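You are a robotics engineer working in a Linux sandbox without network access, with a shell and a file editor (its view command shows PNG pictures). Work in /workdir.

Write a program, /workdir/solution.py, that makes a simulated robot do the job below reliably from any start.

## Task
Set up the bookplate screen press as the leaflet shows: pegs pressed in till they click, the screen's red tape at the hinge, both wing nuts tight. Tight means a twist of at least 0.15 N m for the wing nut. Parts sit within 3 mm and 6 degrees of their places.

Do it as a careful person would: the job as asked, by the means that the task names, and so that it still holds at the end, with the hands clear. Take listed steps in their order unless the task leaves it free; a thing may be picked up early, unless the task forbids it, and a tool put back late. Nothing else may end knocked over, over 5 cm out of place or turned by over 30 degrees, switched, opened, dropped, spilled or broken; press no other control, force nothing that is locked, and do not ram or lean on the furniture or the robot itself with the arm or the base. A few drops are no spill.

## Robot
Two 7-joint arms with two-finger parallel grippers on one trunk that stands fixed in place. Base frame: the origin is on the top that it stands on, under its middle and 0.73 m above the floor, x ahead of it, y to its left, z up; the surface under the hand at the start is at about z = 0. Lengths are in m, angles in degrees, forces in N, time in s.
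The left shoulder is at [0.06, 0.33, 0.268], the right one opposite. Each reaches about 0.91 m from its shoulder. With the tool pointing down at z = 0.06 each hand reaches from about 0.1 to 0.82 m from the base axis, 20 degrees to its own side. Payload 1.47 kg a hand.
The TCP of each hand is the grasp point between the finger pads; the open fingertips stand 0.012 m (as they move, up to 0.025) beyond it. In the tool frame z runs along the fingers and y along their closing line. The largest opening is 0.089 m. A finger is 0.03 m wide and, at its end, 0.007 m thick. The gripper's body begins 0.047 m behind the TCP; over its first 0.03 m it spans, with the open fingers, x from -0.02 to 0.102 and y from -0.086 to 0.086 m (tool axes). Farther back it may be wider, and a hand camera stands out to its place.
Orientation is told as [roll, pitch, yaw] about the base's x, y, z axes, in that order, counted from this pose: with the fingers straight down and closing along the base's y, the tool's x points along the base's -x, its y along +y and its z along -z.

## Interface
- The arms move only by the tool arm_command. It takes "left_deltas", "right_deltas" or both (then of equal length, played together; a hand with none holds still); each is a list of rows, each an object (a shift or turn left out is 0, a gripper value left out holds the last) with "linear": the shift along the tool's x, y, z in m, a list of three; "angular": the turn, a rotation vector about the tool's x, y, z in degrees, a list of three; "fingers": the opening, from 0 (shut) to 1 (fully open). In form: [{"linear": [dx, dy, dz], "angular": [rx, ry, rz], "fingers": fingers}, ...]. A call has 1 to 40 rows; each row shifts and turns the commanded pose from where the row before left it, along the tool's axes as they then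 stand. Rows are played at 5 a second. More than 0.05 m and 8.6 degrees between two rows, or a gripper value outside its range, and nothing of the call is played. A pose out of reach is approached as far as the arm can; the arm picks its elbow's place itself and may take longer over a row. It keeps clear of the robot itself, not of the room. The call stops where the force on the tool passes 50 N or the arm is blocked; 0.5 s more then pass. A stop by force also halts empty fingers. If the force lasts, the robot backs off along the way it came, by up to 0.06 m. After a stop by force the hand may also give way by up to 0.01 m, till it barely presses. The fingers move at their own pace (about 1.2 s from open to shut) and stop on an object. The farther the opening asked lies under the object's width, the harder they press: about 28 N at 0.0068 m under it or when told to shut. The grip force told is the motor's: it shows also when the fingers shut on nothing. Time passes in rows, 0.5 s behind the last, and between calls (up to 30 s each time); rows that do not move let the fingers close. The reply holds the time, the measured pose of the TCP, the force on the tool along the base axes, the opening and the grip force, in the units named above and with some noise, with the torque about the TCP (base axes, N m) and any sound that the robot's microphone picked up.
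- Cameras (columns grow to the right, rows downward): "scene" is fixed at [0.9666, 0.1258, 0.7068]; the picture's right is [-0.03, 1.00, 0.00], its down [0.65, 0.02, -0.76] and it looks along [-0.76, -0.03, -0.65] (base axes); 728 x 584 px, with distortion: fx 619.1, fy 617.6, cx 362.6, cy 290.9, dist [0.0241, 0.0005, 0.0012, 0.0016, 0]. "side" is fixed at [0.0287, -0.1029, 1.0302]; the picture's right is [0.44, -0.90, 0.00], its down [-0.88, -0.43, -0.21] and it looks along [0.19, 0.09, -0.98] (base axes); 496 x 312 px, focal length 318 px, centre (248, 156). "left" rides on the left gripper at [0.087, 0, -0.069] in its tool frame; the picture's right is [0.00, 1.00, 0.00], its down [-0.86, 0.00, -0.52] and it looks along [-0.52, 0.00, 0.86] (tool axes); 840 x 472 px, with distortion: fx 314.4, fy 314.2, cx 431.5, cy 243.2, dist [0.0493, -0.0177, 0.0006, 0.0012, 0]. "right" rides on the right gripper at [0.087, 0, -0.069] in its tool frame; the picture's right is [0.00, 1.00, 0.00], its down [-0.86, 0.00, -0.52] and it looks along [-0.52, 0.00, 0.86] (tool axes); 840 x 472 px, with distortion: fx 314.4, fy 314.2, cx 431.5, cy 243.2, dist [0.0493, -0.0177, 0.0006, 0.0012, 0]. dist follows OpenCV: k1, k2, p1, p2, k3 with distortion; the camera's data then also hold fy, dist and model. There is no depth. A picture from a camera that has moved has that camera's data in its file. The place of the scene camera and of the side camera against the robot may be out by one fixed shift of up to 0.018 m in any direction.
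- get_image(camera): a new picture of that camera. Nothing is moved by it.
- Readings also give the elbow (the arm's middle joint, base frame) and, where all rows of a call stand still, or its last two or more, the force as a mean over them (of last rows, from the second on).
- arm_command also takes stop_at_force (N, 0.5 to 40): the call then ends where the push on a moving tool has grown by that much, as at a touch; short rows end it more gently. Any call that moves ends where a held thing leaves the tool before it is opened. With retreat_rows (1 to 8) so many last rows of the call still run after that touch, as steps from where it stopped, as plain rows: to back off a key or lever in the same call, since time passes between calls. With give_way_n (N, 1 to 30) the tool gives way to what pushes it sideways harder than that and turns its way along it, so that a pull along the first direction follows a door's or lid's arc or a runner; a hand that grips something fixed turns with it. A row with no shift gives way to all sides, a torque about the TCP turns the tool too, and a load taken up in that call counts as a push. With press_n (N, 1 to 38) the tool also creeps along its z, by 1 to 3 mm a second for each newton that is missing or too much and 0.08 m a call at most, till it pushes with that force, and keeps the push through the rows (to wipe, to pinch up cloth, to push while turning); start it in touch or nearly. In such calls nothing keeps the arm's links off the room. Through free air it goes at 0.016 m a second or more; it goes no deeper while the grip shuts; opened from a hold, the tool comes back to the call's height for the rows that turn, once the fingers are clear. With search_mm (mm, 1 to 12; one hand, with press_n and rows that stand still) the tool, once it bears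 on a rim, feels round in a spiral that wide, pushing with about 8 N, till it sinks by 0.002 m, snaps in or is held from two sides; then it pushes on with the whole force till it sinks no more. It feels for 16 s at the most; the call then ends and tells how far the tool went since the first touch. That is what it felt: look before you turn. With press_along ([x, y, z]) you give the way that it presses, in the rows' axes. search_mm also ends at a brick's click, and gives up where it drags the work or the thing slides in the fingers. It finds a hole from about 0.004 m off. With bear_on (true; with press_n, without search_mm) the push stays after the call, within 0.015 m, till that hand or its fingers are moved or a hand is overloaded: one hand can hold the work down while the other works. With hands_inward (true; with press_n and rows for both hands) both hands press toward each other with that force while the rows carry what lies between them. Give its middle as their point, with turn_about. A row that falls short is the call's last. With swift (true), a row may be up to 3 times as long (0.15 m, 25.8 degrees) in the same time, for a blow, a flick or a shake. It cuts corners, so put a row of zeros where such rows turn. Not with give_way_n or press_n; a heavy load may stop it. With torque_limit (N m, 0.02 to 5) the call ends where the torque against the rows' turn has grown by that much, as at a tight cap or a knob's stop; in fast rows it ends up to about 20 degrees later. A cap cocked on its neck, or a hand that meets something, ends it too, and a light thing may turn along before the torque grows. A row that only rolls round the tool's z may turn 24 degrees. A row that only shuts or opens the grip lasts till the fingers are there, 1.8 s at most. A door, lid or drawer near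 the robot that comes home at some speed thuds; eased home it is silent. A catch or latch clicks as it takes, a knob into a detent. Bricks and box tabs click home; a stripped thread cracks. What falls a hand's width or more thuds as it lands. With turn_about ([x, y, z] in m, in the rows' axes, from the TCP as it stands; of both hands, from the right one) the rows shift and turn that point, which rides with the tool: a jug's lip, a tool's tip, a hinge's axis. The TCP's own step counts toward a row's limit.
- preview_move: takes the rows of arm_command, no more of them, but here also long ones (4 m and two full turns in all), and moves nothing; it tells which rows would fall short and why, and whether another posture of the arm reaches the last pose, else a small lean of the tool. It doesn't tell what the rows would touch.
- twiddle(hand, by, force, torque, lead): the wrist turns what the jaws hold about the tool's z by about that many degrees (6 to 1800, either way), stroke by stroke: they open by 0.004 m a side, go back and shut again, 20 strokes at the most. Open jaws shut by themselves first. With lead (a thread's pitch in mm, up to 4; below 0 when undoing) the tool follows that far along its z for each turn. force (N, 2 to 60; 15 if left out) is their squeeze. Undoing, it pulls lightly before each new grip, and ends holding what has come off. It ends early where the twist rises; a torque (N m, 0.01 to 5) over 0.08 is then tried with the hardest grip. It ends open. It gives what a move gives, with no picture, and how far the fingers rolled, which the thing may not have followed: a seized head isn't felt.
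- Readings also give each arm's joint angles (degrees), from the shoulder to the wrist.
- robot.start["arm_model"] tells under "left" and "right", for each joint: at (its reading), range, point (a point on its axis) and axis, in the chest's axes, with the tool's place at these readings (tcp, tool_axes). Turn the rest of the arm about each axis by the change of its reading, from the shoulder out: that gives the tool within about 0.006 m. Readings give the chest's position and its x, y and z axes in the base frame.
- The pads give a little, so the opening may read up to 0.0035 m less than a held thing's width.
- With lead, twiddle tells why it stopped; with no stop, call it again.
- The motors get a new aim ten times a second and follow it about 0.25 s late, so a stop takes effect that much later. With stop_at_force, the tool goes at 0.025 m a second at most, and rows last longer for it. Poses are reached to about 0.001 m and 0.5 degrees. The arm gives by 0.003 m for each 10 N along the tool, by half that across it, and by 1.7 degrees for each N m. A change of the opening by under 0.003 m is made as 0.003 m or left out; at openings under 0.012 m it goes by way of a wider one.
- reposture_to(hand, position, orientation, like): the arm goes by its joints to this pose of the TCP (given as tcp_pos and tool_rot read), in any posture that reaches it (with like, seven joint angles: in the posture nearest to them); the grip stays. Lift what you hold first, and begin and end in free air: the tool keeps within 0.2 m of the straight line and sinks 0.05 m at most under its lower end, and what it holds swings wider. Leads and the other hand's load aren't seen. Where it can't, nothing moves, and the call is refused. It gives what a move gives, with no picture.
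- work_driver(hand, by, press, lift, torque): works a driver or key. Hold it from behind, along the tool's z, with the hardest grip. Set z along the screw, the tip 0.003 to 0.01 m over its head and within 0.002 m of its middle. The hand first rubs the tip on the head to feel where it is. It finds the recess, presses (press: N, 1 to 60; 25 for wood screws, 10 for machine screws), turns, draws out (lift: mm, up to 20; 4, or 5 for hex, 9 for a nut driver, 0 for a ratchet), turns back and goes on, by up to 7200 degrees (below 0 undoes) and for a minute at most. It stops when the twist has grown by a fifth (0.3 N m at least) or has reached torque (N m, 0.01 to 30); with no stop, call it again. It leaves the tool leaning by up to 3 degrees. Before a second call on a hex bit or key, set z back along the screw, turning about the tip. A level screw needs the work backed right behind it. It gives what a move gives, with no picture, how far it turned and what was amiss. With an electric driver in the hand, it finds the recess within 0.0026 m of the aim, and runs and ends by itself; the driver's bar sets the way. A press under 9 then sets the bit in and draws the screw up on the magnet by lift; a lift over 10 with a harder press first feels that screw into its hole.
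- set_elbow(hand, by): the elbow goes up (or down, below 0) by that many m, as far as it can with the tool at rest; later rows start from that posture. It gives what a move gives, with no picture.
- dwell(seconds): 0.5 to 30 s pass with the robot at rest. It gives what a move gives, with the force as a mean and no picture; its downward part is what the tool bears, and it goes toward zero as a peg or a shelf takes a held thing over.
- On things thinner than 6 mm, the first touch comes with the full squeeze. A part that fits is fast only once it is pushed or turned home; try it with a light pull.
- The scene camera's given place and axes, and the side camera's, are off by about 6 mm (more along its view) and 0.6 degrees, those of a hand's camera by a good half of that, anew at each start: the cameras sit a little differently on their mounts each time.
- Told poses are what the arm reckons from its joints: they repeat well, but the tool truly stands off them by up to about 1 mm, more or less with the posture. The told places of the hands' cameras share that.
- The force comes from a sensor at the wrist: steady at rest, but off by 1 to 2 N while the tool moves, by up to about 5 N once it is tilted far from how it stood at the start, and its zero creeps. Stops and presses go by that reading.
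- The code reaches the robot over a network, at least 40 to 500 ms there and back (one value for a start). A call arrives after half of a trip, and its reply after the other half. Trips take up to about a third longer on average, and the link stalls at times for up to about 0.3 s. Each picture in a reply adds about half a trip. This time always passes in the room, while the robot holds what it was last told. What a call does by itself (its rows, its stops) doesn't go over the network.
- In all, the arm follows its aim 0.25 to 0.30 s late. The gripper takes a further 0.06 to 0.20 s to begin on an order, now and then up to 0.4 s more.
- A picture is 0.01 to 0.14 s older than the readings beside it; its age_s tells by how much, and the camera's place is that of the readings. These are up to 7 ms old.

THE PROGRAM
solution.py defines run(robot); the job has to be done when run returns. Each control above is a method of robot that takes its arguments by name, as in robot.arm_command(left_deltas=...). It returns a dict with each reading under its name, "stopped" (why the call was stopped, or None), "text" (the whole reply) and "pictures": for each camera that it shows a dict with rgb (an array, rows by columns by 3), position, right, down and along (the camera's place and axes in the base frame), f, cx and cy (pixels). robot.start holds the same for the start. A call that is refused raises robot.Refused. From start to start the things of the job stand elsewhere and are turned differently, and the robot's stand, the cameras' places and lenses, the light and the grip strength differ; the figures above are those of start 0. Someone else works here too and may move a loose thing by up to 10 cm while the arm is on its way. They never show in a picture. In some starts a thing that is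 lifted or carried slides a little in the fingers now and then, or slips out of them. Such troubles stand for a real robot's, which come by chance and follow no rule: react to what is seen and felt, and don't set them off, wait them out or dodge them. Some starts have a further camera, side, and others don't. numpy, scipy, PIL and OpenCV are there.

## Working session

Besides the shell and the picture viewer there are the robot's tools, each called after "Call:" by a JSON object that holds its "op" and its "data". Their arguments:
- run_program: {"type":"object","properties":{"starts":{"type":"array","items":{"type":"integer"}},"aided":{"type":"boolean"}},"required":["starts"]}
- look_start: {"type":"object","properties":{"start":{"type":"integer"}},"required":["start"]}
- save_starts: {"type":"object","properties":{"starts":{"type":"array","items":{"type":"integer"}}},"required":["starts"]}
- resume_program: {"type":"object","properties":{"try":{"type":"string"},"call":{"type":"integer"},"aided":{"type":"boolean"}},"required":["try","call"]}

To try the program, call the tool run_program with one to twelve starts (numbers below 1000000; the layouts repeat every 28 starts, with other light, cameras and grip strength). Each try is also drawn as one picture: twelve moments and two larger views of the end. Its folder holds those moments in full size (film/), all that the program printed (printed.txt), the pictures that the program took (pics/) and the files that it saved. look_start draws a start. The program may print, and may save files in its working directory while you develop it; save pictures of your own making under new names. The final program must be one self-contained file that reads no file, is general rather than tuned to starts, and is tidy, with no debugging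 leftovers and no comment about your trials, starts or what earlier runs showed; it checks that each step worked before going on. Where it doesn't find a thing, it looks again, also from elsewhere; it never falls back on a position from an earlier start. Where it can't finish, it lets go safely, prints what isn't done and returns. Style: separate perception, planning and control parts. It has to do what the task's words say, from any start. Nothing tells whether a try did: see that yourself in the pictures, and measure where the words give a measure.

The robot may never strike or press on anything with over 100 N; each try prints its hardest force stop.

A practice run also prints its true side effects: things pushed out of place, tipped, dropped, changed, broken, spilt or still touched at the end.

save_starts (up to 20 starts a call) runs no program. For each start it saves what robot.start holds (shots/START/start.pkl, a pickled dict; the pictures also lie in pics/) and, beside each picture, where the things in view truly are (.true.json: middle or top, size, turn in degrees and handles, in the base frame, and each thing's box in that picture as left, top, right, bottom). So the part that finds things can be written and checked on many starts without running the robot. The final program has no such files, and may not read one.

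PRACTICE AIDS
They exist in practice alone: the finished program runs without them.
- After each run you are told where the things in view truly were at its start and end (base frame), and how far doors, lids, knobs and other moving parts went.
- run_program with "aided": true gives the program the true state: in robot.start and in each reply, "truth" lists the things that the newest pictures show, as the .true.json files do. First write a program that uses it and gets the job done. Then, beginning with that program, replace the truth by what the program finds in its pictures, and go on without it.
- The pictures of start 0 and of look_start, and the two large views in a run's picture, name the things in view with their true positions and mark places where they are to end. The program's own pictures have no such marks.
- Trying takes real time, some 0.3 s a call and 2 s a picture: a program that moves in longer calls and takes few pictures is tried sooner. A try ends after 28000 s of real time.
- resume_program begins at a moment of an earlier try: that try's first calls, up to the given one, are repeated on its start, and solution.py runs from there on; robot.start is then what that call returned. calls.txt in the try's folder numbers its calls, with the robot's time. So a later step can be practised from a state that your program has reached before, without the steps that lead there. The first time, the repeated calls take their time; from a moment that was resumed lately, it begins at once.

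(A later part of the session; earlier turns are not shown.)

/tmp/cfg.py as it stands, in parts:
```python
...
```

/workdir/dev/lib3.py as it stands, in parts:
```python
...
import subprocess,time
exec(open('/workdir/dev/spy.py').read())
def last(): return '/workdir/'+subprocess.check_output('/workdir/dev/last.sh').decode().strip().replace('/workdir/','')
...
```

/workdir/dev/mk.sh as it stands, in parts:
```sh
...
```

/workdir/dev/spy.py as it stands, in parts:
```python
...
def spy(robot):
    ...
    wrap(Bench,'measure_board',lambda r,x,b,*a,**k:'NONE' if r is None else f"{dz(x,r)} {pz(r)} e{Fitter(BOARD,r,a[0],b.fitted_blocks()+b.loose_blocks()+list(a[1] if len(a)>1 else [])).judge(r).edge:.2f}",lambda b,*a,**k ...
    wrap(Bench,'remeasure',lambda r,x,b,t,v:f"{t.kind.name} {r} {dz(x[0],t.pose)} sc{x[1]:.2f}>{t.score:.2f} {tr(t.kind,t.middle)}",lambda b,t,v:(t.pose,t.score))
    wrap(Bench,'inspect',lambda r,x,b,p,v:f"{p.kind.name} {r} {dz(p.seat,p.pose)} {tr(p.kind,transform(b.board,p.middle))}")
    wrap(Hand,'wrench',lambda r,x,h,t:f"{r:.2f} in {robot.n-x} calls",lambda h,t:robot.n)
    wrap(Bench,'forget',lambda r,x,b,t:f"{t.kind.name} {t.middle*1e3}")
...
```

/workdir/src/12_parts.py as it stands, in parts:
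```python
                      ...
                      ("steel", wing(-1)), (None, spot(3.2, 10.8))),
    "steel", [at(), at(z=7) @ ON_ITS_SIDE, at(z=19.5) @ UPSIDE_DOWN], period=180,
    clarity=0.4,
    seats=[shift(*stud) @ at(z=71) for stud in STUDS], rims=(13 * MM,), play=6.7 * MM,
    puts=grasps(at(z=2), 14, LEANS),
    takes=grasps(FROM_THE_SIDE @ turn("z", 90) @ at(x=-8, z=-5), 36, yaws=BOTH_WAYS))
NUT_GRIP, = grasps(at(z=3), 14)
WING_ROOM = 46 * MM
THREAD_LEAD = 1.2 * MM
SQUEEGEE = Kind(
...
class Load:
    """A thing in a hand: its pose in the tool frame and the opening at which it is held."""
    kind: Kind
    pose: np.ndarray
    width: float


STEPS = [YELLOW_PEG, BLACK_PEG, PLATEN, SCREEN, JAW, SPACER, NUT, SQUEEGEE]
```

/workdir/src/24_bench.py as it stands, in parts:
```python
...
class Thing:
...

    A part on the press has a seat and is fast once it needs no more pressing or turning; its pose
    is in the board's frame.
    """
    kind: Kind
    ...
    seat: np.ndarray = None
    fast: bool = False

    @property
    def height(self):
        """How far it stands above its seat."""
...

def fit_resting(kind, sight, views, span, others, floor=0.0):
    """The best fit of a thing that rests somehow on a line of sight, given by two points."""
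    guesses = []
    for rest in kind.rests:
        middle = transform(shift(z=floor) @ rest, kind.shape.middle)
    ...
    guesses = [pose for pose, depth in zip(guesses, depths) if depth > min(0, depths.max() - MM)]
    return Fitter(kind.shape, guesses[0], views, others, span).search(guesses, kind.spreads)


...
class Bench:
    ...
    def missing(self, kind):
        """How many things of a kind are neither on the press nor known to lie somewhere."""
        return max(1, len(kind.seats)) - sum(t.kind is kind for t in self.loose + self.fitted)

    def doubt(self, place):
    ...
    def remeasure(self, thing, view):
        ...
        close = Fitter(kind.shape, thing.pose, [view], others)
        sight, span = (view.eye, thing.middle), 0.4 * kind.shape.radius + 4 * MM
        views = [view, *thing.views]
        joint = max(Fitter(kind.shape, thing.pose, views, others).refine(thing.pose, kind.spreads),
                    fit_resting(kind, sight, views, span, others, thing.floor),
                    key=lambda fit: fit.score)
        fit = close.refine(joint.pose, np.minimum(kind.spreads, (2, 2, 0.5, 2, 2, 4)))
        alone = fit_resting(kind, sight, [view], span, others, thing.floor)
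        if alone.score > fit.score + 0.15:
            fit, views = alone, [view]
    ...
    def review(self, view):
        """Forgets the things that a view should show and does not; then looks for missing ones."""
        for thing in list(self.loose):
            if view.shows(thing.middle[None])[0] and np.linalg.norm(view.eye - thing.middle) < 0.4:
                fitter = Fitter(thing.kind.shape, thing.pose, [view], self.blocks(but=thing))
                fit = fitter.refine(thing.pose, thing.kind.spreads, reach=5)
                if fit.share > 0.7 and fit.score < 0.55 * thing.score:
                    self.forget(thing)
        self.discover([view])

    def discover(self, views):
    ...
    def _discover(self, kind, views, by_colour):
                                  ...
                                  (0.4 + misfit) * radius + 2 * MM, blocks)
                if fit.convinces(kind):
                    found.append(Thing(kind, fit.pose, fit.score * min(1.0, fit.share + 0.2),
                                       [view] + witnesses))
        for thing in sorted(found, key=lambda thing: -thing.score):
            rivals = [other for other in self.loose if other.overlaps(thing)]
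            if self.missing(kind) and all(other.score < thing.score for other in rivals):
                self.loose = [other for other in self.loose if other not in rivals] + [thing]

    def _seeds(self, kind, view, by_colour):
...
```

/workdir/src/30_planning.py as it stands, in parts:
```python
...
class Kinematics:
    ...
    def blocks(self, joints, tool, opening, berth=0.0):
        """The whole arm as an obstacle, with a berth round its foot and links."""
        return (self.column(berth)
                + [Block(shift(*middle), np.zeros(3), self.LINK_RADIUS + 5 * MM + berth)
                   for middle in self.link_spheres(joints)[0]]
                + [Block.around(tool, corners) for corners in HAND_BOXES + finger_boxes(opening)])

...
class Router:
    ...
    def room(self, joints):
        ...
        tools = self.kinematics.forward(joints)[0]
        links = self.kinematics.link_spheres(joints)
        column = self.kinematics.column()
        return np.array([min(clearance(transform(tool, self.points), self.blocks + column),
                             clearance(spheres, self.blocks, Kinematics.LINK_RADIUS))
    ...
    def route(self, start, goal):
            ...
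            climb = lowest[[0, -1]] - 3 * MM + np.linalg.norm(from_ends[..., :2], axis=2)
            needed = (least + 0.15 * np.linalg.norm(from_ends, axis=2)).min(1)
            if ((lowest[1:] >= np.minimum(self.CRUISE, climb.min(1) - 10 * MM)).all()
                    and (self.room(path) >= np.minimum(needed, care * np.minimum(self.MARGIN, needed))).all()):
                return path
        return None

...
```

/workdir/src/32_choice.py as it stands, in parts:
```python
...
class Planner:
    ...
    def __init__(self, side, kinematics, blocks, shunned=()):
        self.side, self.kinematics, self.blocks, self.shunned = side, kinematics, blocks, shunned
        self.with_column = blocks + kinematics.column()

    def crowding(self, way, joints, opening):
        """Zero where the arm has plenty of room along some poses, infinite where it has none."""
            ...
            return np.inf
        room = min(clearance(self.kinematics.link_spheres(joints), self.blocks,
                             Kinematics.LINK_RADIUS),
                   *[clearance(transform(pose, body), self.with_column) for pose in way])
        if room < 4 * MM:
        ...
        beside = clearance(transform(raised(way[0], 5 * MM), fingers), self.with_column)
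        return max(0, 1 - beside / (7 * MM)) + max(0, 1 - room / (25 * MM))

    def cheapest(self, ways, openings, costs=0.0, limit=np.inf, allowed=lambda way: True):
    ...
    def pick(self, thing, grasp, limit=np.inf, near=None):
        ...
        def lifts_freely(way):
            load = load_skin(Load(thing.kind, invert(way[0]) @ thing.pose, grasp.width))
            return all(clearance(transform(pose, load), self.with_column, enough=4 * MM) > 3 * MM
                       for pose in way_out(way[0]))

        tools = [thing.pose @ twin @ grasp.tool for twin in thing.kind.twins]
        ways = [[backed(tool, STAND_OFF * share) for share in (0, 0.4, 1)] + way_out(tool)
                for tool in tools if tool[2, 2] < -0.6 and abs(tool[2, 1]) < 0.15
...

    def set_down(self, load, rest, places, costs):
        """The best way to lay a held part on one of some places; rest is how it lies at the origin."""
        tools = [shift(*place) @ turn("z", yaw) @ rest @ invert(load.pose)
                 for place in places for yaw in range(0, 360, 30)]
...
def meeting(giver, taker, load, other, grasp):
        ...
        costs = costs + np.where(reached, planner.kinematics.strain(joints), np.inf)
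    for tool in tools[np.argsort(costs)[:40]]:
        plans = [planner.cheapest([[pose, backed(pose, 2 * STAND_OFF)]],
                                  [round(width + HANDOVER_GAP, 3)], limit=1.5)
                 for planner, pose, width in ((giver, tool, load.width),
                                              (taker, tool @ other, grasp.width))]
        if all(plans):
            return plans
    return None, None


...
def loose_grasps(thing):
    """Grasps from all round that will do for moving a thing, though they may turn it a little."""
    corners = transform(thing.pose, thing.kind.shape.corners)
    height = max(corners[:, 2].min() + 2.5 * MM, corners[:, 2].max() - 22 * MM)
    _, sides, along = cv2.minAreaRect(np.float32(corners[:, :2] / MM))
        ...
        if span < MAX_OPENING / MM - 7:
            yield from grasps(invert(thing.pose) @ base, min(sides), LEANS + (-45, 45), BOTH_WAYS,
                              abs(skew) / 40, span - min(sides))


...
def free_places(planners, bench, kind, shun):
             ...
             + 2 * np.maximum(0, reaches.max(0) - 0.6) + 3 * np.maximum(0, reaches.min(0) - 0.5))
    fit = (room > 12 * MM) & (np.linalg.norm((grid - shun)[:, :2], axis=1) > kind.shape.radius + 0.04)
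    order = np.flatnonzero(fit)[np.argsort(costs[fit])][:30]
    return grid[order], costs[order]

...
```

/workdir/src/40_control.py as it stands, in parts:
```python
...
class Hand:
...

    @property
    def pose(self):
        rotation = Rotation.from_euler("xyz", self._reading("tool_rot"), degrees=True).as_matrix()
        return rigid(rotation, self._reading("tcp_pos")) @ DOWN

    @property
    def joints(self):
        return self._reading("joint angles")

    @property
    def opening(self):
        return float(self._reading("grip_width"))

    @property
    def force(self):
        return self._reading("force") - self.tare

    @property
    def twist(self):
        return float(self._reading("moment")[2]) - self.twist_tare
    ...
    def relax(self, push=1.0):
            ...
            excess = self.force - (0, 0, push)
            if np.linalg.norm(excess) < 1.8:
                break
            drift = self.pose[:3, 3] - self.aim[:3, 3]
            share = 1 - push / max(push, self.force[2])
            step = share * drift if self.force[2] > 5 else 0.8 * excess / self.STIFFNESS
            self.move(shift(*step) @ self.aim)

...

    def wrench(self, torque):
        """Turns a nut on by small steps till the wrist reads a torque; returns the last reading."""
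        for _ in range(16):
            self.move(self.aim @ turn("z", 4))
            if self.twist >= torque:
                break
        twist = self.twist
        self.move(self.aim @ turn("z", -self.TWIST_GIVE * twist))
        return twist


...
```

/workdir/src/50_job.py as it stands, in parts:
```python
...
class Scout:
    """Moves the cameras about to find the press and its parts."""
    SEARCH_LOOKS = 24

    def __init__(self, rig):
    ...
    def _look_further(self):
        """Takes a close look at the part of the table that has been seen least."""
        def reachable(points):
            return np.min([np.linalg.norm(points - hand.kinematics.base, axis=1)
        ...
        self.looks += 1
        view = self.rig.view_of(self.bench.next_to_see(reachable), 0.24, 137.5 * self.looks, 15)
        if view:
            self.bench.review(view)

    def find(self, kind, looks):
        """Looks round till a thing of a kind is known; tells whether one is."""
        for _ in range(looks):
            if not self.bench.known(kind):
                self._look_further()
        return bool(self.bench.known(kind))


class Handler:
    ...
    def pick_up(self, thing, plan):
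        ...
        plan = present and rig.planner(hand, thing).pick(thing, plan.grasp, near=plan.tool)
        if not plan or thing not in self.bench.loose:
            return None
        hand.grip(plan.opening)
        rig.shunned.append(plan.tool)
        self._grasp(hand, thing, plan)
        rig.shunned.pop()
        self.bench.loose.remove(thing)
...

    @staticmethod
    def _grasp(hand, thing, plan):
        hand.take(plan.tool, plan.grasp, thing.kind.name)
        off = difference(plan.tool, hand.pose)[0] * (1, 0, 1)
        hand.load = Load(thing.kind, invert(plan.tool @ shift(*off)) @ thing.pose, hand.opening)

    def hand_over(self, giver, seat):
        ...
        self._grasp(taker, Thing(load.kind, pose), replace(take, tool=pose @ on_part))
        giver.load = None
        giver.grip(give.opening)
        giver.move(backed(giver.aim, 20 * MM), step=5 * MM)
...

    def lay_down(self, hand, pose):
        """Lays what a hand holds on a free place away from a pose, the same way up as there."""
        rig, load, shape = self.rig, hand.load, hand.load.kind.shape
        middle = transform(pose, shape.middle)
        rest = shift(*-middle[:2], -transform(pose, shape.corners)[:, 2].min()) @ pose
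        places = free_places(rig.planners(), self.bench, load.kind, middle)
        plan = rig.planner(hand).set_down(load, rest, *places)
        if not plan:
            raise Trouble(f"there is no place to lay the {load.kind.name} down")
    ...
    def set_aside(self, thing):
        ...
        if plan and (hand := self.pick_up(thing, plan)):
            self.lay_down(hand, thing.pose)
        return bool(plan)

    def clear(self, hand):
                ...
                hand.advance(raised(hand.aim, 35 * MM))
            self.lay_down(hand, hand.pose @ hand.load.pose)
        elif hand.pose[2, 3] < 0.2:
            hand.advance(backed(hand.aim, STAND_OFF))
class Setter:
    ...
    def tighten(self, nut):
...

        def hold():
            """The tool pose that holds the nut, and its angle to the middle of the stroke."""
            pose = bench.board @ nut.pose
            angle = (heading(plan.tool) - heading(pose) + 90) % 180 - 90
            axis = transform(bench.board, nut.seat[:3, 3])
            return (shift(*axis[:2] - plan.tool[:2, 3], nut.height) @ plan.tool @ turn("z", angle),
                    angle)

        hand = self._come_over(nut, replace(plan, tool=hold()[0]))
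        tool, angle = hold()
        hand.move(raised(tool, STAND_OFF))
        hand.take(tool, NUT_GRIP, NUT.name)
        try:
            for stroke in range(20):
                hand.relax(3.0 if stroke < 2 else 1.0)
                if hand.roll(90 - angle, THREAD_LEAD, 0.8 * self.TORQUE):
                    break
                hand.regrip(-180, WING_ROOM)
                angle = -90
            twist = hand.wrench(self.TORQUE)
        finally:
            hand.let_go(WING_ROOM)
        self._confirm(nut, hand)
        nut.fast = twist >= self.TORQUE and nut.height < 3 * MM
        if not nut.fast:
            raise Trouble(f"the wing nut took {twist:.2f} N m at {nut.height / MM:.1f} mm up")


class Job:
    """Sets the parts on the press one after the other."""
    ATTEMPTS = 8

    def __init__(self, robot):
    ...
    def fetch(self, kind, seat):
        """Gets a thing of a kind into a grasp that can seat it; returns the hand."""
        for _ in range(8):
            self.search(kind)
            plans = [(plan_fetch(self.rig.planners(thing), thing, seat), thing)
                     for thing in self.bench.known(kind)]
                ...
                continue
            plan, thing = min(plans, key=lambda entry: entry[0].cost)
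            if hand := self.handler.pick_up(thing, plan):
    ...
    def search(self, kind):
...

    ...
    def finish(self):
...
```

```bash
cd /workdir; export OMP_NUM_THREADS=1; cat dev/ed.py; cat > /tmp/e.py <<'E'
exec(open('/workdir/dev/ed.py').read())
sub('src/12_parts.py','''    "steel", [at(), at(z=7) @ ON_ITS_SIDE, at(z=19.5) @ UPSIDE_DOWN], period=180,
    clarity=0.4,
''','''    "steel", [at(), at(z=19.5) @ UPSIDE_DOWN,
              *(at(z=7) @ ON_ITS_SIDE @ turn("z", roll) for roll in (0, -18, 18))],
    period=180, clarity=0.4,
''','''    """A thing in a hand: its pose in the tool frame and the opening at which it is held."""
    kind: Kind
    pose: np.ndarray
    width: float
''','''    """A thing in a hand: its pose in the tool frame and the opening at which it is held.

    The rest is a pose in which it can be let go of.
    """
    kind: Kind
    pose: np.ndarray
    width: float
    rest: np.ndarray = None
''')
sub('src/24_bench.py','''    @property
    def middle(self):
        return transform(self.pose, self.kind.shape.middle)
''','''    @property
    def middle(self):
        return transform(self.pose, self.kind.shape.middle)

    @property
    def sure(self):
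        """Whether it showed too clearly to be something else."""
        return self.score > self.kind.clarity + 0.37

    @property
    def roll(self):
        """How far a wing nut on its side has rolled toward one wing."""
        lying = self.kind is NUT and slant(self.pose) > 60
        return float(np.degrees(np.arctan(self.pose[2, 0] / self.pose[2, 1]))) if lying else 0.0

    @property
    def level_pose(self):
        return self.pose @ turn("z", -self.roll)
''','''def fit_resting(kind, sight, views, span, others, floor=0.0):
    """The best fit of a thing that rests somehow on a line of sight, given by two points."""
    guesses = []
''','''def fit_resting(kind, sight, views, span, others, floor=0.0, keep=4):
    """The best fit of a thing that rests somehow on a line of sight, given by two points."""
    guesses = []
''','''.search(guesses, kind.spreads)
''','''.search(guesses, kind.spreads,
                                                                       keep=keep)


def fit_closely(thing, sight, views, others):
    """The best fit near a known thing, with each of its rests tried by itself."""
    kind = thing.kind
    return max((fit_resting(replace(kind, rests=[rest]), sight, views,
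                            0.4 * kind.shape.radius + 4 * MM, others, thing.floor, keep=2)
                for rest in kind.rests), key=lambda fit: fit.score)
''','''        """How many things of a kind are neither on the press nor known to lie somewhere."""
        return max(1, len(kind.seats)) - sum(t.kind is kind for t in self.loose + self.fitted)
''','''        """How many things of a kind are neither on the press nor surely known to lie somewhere."""
        counted = self.fitted + [thing for thing in self.loose if thing.sure]
        return max(0, max(1, len(kind.seats)) - sum(thing.kind is kind for thing in counted))
''','''        sight, span = (view.eye, thing.middle), 0.4 * kind.shape.radius + 4 * MM
        views = [view, *thing.views]
        joint = max(Fitter(kind.shape, thing.pose, views, others).refine(thing.pose, kind.spreads),
                    fit_resting(kind, sight, views, span, others, thing.floor),
                    key=lambda fit: fit.score)
        fit = close.refine(joint.pose, np.minimum(kind.spreads, (2, 2, 0.5, 2, 2, 4)))
        alone = fit_resting(kind, sight, [view], span, others, thing.floor)
''','''        sight, views = (view.eye, thing.middle), [view, *thing.views]
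        known = Fitter(kind.shape, thing.pose, views, others).refine(thing.pose, kind.spreads)
        found = fit_closely(thing, sight, views, others)
        joint = found if found.score > known.score + 0.04 else known
        fit = close.refine(joint.pose, np.minimum(kind.spreads, (2, 2, 0.5, 2, 2, 4)))
        alone = fit_closely(thing, sight, [view], others) if thing.views else found
''','''        """Forgets the things that a view should show and does not; then looks for missing ones."""
        for thing in list(self.loose):
            if view.shows(thing.middle[None])[0] and np.linalg.norm(view.eye - thing.middle) < 0.4:
                fitter = Fitter(thing.kind.shape, thing.pose, [view], self.blocks(but=thing))
                fit = fitter.refine(thing.pose, thing.kind.spreads, reach=5)
                if fit.share > 0.7 and fit.score < 0.55 * thing.score:
                    self.forget(thing)
        self.discover([view])
''','''        """Checks the things that a view should show; then looks for missing ones."""
        for thing in list(self.loose):
            kind, distance = thing.kind, np.linalg.norm(view.eye - thing.middle)
            if view.shows(thing.middle[None])[0] and distance < 0.4:
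                fitter = Fitter(kind.shape, thing.pose, [view], self.blocks(but=thing))
                fit = fitter.refine(thing.pose, kind.spreads, reach=5)
                if fit.share > 0.7 and fit.edge < 0.75 * kind.clarity:
                    self.forget(thing)
                elif fit.share > 0.7 and distance < 0.26 and not thing.sure:
                    self.remeasure(thing, view)
        self.discover([view])
''','''                if fit.convinces(kind):
                    found.append(Thing(kind, fit.pose, fit.score * min(1.0, fit.share + 0.2),
                                       [view] + witnesses))
        for thing in sorted(found, key=lambda thing: -thing.score):
            rivals = [other for other in self.loose if other.overlaps(thing)]
            if self.missing(kind) and all(other.score < thing.score for other in rivals):
                self.loose = [other for other in self.loose if other not in rivals] + [thing]
''','''                thing = Thing(kind, fit.pose, fit.score * min(1.0, fit.share + 0.2),
                              [view] + witnesses)
                if fit.convinces(kind) and all(block.distance(thing.middle) > 6 * MM
                                               for block in view.robot):
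                    found.append(thing)
        for thing in sorted(found, key=lambda thing: -thing.score):
            rivals = [other for other in self.loose if other.overlaps(thing)]
            if self.missing(kind) and all(other.score < thing.score for other in rivals):
                self.loose = [other for other in self.loose if other not in rivals] + [thing]
        unsure = [thing for thing in self.known(kind) if not thing.sure]
        for thing in sorted(unsure, key=lambda thing: -thing.score)[self.missing(kind):]:
            self.loose.remove(thing)
''','''    fast: bool = False

''','''    fast: bool = False
    visited: bool = False

''','''    A part on the press has a seat and is fast once it needs no more pressing or turning; its pose
    is in the board's frame.
''','''    A part on the press has a seat and is fast once it needs no more pressing or turning; its pose
    is in the board's frame. A thing has been visited if a camera was sent to make sure of it.
''')
sub('src/30_planning.py','''        return (self.column(berth)
                + [Block(shift(*middle), np.zeros(3), self.LINK_RADIUS + 5 * MM + berth)
                   for middle in self.link_spheres(joints)[0]]
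''','''        radii = self.LINK_RADIUS + 5 * MM + berth * np.repeat([1.6, 1, 1], 7)
        return (self.column(berth)
                + [Block(shift(*middle), np.zeros(3), radius)
                   for middle, radius in zip(self.link_spheres(joints)[0], radii)]
''','''            needed = (least + 0.15 * np.linalg.norm(from_ends, axis=2)).min(1)
            if ((lowest[1:] >= np.minimum(self.CRUISE, climb.min(1) - 10 * MM)).all()
                    and (self.room(path) >= np.minimum(needed, care * np.minimum(self.MARGIN, needed))).all()):
''','''            needed = (least + 0.15 * np.linalg.norm(from_ends, axis=2)).min(1)
            needed = np.minimum(needed, care * np.minimum(self.MARGIN, needed))
            if ((lowest[1:] >= np.minimum(self.CRUISE, climb.min(1) - 10 * MM)).all()
                    and (self.room(path) >= needed).all()):
''')
sub('src/32_choice.py','''        self.with_column = blocks + kinematics.column()
''','''        self.with_column = blocks + kinematics.column()
        self.posts = MAST + kinematics.column()
''','''        room = min(clearance(self.kinematics.link_spheres(joints), self.blocks,
                             Kinematics.LINK_RADIUS),
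''','''        links = self.kinematics.link_spheres(joints)
        room = min(clearance(links, self.blocks, Kinematics.LINK_RADIUS),
''','''        return max(0, 1 - beside / (7 * MM)) + max(0, 1 - room / (25 * MM))
''','''        berth = min(clearance(transform(way[0], body), self.posts, enough=65 * MM) - 20 * MM,
                    clearance(links, MAST, Kinematics.LINK_RADIUS))
        return (max(0, 1 - beside / (7 * MM)) + max(0, 1 - room / (25 * MM))
                + 0.7 * np.clip((45 * MM - berth) / (15 * MM), 0, 1))
''','''            load = load_skin(Load(thing.kind, invert(way[0]) @ thing.pose, grasp.width))
''','''            load = load_skin(Load(thing.kind, invert(way[0]) @ thing.level_pose, grasp.width))
''','''        tools = [thing.pose @ twin @ grasp.tool for twin in thing.kind.twins]
''','''        tools = [thing.level_pose @ twin @ grasp.tool for twin in thing.kind.twins]
''','''    for tool in tools[np.argsort(costs)[:40]]:
        plans = [planner.cheapest([[pose, backed(pose, 2 * STAND_OFF)]],
                                  [round(width + HANDOVER_GAP, 3)], limit=1.5)
                 for planner, pose, width in ((giver, tool, load.width),
                                              (taker, tool @ other, grasp.width))]
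        if all(plans):
            return plans
    return None, None
''','''    best, least = (None, None), 2.5
    for tool in tools[np.argsort(costs)[:40]]:
        plans = [planner.cheapest([[pose, backed(pose, 2 * STAND_OFF)]],
                                  [round(width + HANDOVER_GAP, 3)], limit=min(least, 1.5))
                 for planner, pose, width in ((giver, tool, load.width),
                                              (taker, tool @ other, grasp.width))]
        if all(plans) and (cost := sum(plan.cost for plan in plans)) < least:
            best, least = plans, cost
        if least < 0.4:
            break
    return best
''','''    corners = transform(thing.pose, thing.kind.shape.corners)
''','''    corners = transform(thing.level_pose, thing.kind.shape.corners)
''','''            yield from grasps(invert(thing.pose) @ base, min(sides), LEANS + (-45, 45), BOTH_WAYS,
                              abs(skew) / 40, span - min(sides))
''','''            yield from grasps(invert(thing.level_pose) @ base, min(sides), LEANS + (-45, 45),
                              BOTH_WAYS, abs(skew) / 40, span - min(sides))
''','''    fit = (room > 12 * MM) & (np.linalg.norm((grid - shun)[:, :2], axis=1) > kind.shape.radius + 0.04)
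    order = np.flatnonzero(fit)[np.argsort(costs[fit])][:30]
''','''    away = np.linalg.norm((grid - shun)[:, :2], axis=1) - kind.shape.radius
    fit = (room > 12 * MM) & (away > 40 * MM)
    order = np.flatnonzero(fit)[np.argsort(costs[fit])][:30]
''')
sub('src/40_control.py','''            if np.linalg.norm(excess) < 1.8:
                break
''','''            if np.linalg.norm(excess * (0.5, 0.5, 1)) < 1.8:
                break
''','''            step = share * drift if self.force[2] > 5 else 0.8 * excess / self.STIFFNESS
''','''            step = share * drift if self.force[2] > 5 else excess * (0.2 * MM, 0.2 * MM, 0.4 * MM)
''','''    def wrench(self, torque):
        """Turns a nut on by small steps till the wrist reads a torque; returns the last reading."""
        for _ in range(16):
            self.move(self.aim @ turn("z", 4))
            if self.twist >= torque:
                break
        twist = self.twist
        self.move(self.aim @ turn("z", -self.TWIST_GIVE * twist))
        return twist
''','''    def wrench(self, angle, torque):
        """Turns a nut on by small steps, up to an angle; tells whether it took the torque."""
        for _ in range(int(angle / 4)):
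            if self.twist < torque:
                self.move(self.aim @ turn("z", 4))
        twist = self.twist
        self.move(self.aim @ turn("z", -self.TWIST_GIVE * twist))
        return twist >= torque

    def pat(self, tool, opening):
        """Lowers the fingertips lightly onto what lies under them at a tool pose, and rises again."""
        self.grip(opening)
        self.move(raised(tool, STAND_OFF))
        if not self.advance(raised(tool, 9 * MM)):
            self.settle()
            self.rest()
            self.lower(tool, 2.0)
        self.move(raised(self.aim, 4 * MM), step=MM)
        self.move(raised(tool, STAND_OFF))
''')
sub('src/50_job.py','''    """Moves the cameras about to find the press and its parts."""
    SEARCH_LOOKS = 24
''','''    """Moves the cameras about to find the press and its parts."""
''','''        """Takes a close look at the part of the table that has been seen least."""
''','''        """Takes a close look at an unsure thing, or else where the table has been seen least."""
''','''        view = self.rig.view_of(self.bench.next_to_see(reachable), 0.24, 137.5 * self.looks, 15)
        if view:
            self.bench.review(view)

    def find(self, kind, looks):
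        """Looks round till a thing of a kind is known; tells whether one is."""
        for _ in range(looks):
            if not self.bench.known(kind):
                self._look_further()
        return bool(self.bench.known(kind))
''','''        unsure = [thing for thing in self.bench.loose if not thing.sure and not thing.visited]
        if unsure:
            unsure[0].visited, target, distance = True, unsure[0].middle, 0.19
        else:
            target, distance = self.bench.next_to_see(reachable), 0.24
        if view := self.rig.view_of(target, distance, 137.5 * self.looks, 15):
            self.bench.review(view)

    def find(self, kind, looks):
        """Looks round till a thing of a kind is surely known; tells whether one is."""
        def found():
            return any(thing.sure for thing in self.bench.known(kind))

        for _ in range(looks):
            if not found():
                self._look_further()
        return found()
''','''        if not plan or thing not in self.bench.loose:
            return None
''','''        if not plan or thing not in self.bench.loose:
            return None
        if abs(thing.roll) > 6:
            self._level(hand, thing)
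            return None
''','''    @staticmethod
    def _grasp(hand, thing, plan):
''','''    def _level(self, hand, nut):
        """Pats both wings of a nut that has rolled onto one of them, so that it lies level."""
        tool = nearest([nut.level_pose @ twin @ grasp.tool for twin in NUT.twins for grasp in WING_PAT],
                       hand.pose)
        hand.pat(tool, WING_PAT[0].width)
        nut.pose, nut.views = nut.level_pose, []
        self.bench.remeasure(nut, self.rig.look(hand))

    @staticmethod
    def _grasp(hand, thing, plan):
''','''        hand.load = Load(thing.kind, invert(plan.tool @ shift(*off)) @ thing.pose, hand.opening)
''','''        hand.load = Load(thing.kind, invert(plan.tool @ shift(*off)) @ thing.pose, hand.opening,
                         thing.pose)
''','''        giver.load = None
''','''        giver.load, taker.load.rest = None, seat
''','''    def lay_down(self, hand, pose):
        """Lays what a hand holds on a free place away from a pose, the same way up as there."""
        rig, load, shape = self.rig, hand.load, hand.load.kind.shape
        middle = transform(pose, shape.middle)
        rest = shift(*-middle[:2], -transform(pose, shape.corners)[:, 2].min()) @ pose
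        places = free_places(rig.planners(), self.bench, load.kind, middle)
        plan = rig.planner(hand).set_down(load, rest, *places)
''','''    def lay_down(self, hand):
        """Lays what a hand holds on a new, free place, if possible the same way up as before."""
        rig, load, planner = self.rig, hand.load, self.rig.planner(hand)
        places = free_places(rig.planners(), self.bench, load.kind, load.rest[:3, 3])
        plan = (planner.set_down(load, load.rest, *places)
                or planner.set_down(load, DOWN @ load.pose, *places))
''','''            self.lay_down(hand, thing.pose)
''','''            self.lay_down(hand)
''','''            self.lay_down(hand, hand.pose @ hand.load.pose)
''','''            self.lay_down(hand)
''','''        def hold():
            """The tool pose that holds the nut, and its angle to the middle of the stroke."""
            pose = bench.board @ nut.pose
            angle = (heading(plan.tool) - heading(pose) + 90) % 180 - 90
            axis = transform(bench.board, nut.seat[:3, 3])
            return (shift(*axis[:2] - plan.tool[:2, 3], nut.height) @ plan.tool @ turn("z", angle),
                    angle)

        hand = self._come_over(nut, replace(plan, tool=hold()[0]))
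        tool, angle = hold()
        hand.move(raised(tool, STAND_OFF))
        hand.take(tool, NUT_GRIP, NUT.name)
        try:
            for stroke in range(20):
                hand.relax(3.0 if stroke < 2 else 1.0)
                if hand.roll(90 - angle, THREAD_LEAD, 0.8 * self.TORQUE):
                    break
                hand.regrip(-180, WING_ROOM)
                angle = -90
            twist = hand.wrench(self.TORQUE)
        finally:
            hand.let_go(WING_ROOM)
        self._confirm(nut, hand)
        nut.fast = twist >= self.TORQUE and nut.height < 3 * MM
        if not nut.fast:
            raise Trouble(f"the wing nut took {twist:.2f} N m at {nut.height / MM:.1f} mm up")
''','''        def hold():
            """The tool pose that holds the nut as it stands now."""
            angle = (heading(plan.tool) - heading(bench.board @ nut.pose) + 90) % 180 - 90
            axis = transform(bench.board, nut.seat[:3, 3])
            return shift(*axis[:2] - plan.tool[:2, 3], nut.height) @ plan.tool @ turn("z", angle)

        hand = self._come_over(nut, replace(plan, tool=hold()))
        hand.move(raised(hold(), STAND_OFF))
        hand.take(hold(), NUT_GRIP, NUT.name)
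        try:
            tight = self._run_down(hand, plan.tool)
        finally:
            hand.let_go(WING_ROOM)
        self._confirm(nut, hand)
        nut.fast = tight and nut.height < 3 * MM
        if not nut.fast:
            raise Trouble(f"the wing nut is not tight, {nut.height / MM:.1f} mm above its seat")

    def _run_down(self, hand, middle):
        """Turns a held nut by strokes about a middle pose; tells whether it took the torque."""
        def rest_of_stroke():
            return 90 - difference(middle, hand.aim)[1][2]

        for stroke in range(20):
            hand.relax(3.0 if stroke < 2 else 1.0)
            if (hand.roll(rest_of_stroke(), THREAD_LEAD, 0.8 * self.TORQUE)
                    and hand.wrench(rest_of_stroke() + 10, self.TORQUE)):
                return True
            hand.regrip(-180, WING_ROOM)
        return False
''','''        for _ in range(8):
            self.search(kind)
''','''        for hand in self.rig.hands.values():
            if hand.load:
                self.handler.clear(hand)
        for _ in range(8):
            self.search(kind)
''','''            plan, thing = min(plans, key=lambda entry: entry[0].cost)
''','''            plan, thing = min(plans, key=lambda entry: (not entry[1].sure, entry[0].cost))
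''','''            if not self.scout.find(kind, 16):
''','''            if not self.scout.find(kind, 16) and not self.bench.known(kind):
''','''    ATTEMPTS = 8
''','''    ATTEMPTS = 12
''')
sub('src/32_choice.py','''    def set_down(self, load, rest, places, costs):
        """The best way to lay a held part on one of some places; rest is how it lies at the origin."""
''','''    def set_down(self, load, like, places, costs):
        """The best way to lay a held part on one of some places, the same way up as in a pose."""
        shape = load.kind.shape
        rest = shift(*-transform(like, shape.middle)[:2],
                     -transform(like, shape.corners)[:, 2].min()) @ like
''')
sub('src/12_parts.py','''NUT_GRIP, = grasps(at(z=3), 14)
''','''NUT_GRIP, = grasps(at(z=3), 14)
WING_PAT = grasps(FROM_THE_SIDE @ turn("z", 90) @ at(x=-10, z=1.5), 22, yaws=BOTH_WAYS)
''')
sub('dev/spy.py','''wrap(Hand,'wrench',lambda r,x,h,t:f"{r:.2f} in {robot.n-x} calls",lambda h,t:robot.n)''','''wrap(Hand,'wrench',lambda r,x,h,*a:f"{r} in {robot.n-x} calls, left {h.twist:.2f}",lambda *a:robot.n)
    wrap(Handler,'_level',None,lambda s,h,n:robot.note('LEVEL',n.roll))''','''sc{x[1]:.2f}>{t.score:.2f} ''','''sc{x[1]:.2f}>{t.score:.2f} {'roll%.0f'%t.roll if t.roll else ''} ''')
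E
python3 /tmp/e.py; cat > /tmp/a.py <<'E'
exec(open('/workdir/dev/lib3.py').read())
print(NUT.takes[0].tips.round(4),WING_PAT[0].tips.round(4),sep='\n')
for r in (-18,18):
    t=Thing(NUT,at(z=7)@ON_ITS_SIDE@turn('z',r)); print(t.roll,slant(t.level_pose@turn('x',90)),transform(t.pose,NUT.shape.corners)[:,2].min()*1e3)
    t=Thing(NUT,at(z=7)@ON_ITS_SIDE@turn('z',r+180)); print(t.roll,t.level_pose[2,0])
E
python3 /tmp/a.py; python3 dev/t_survey.py runs/025_start116 | tail -1
```

```text
def sub(path,*pairs):
    p='/workdir/'+path; s=open(p).read()
    for a,b in zip(pairs[::2],pairs[1::2]):
        assert s.count(a)==1,(path,s.count(a),a[:80]); s=s.replace(a,b)
    open(p,'w').write(s)
[[-0. -1.  0. -0.]
 [-0.  0. -1. -0.]
 [ 1. -0. -0.  0.]
 [ 0.  0.  0.  1.]]
[[-0. -1.  0. -0.]
 [-0.  0. -1.  0.]
 [ 1. -0. -0.  0.]
 [ 0.  0.  0.  1.]]
-18.0 8.537736462515939e-07 -0.019792372629277508
-18.000000000000007 -6.497501829438211e-18
18.0 8.537736462515939e-07 -0.019792372629277508
17.999999999999993 -3.838234683369378e-18
 now: 7 scn 1.29, pln 1.39, jaw 1.32, jaw 1.27, yeg 1.20, yeg 1.13, yeg 0.95, blg 1.12, blg 1.11, pek 1.25, jat 1.35, spr 1.32, spr 1.27, wit 1.03, sqe 1.38 MISSING [('wing nut', 1)] 24s
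```

```bash
cd /workdir; dev/mk.sh - 99
```

```text
(no output)
```

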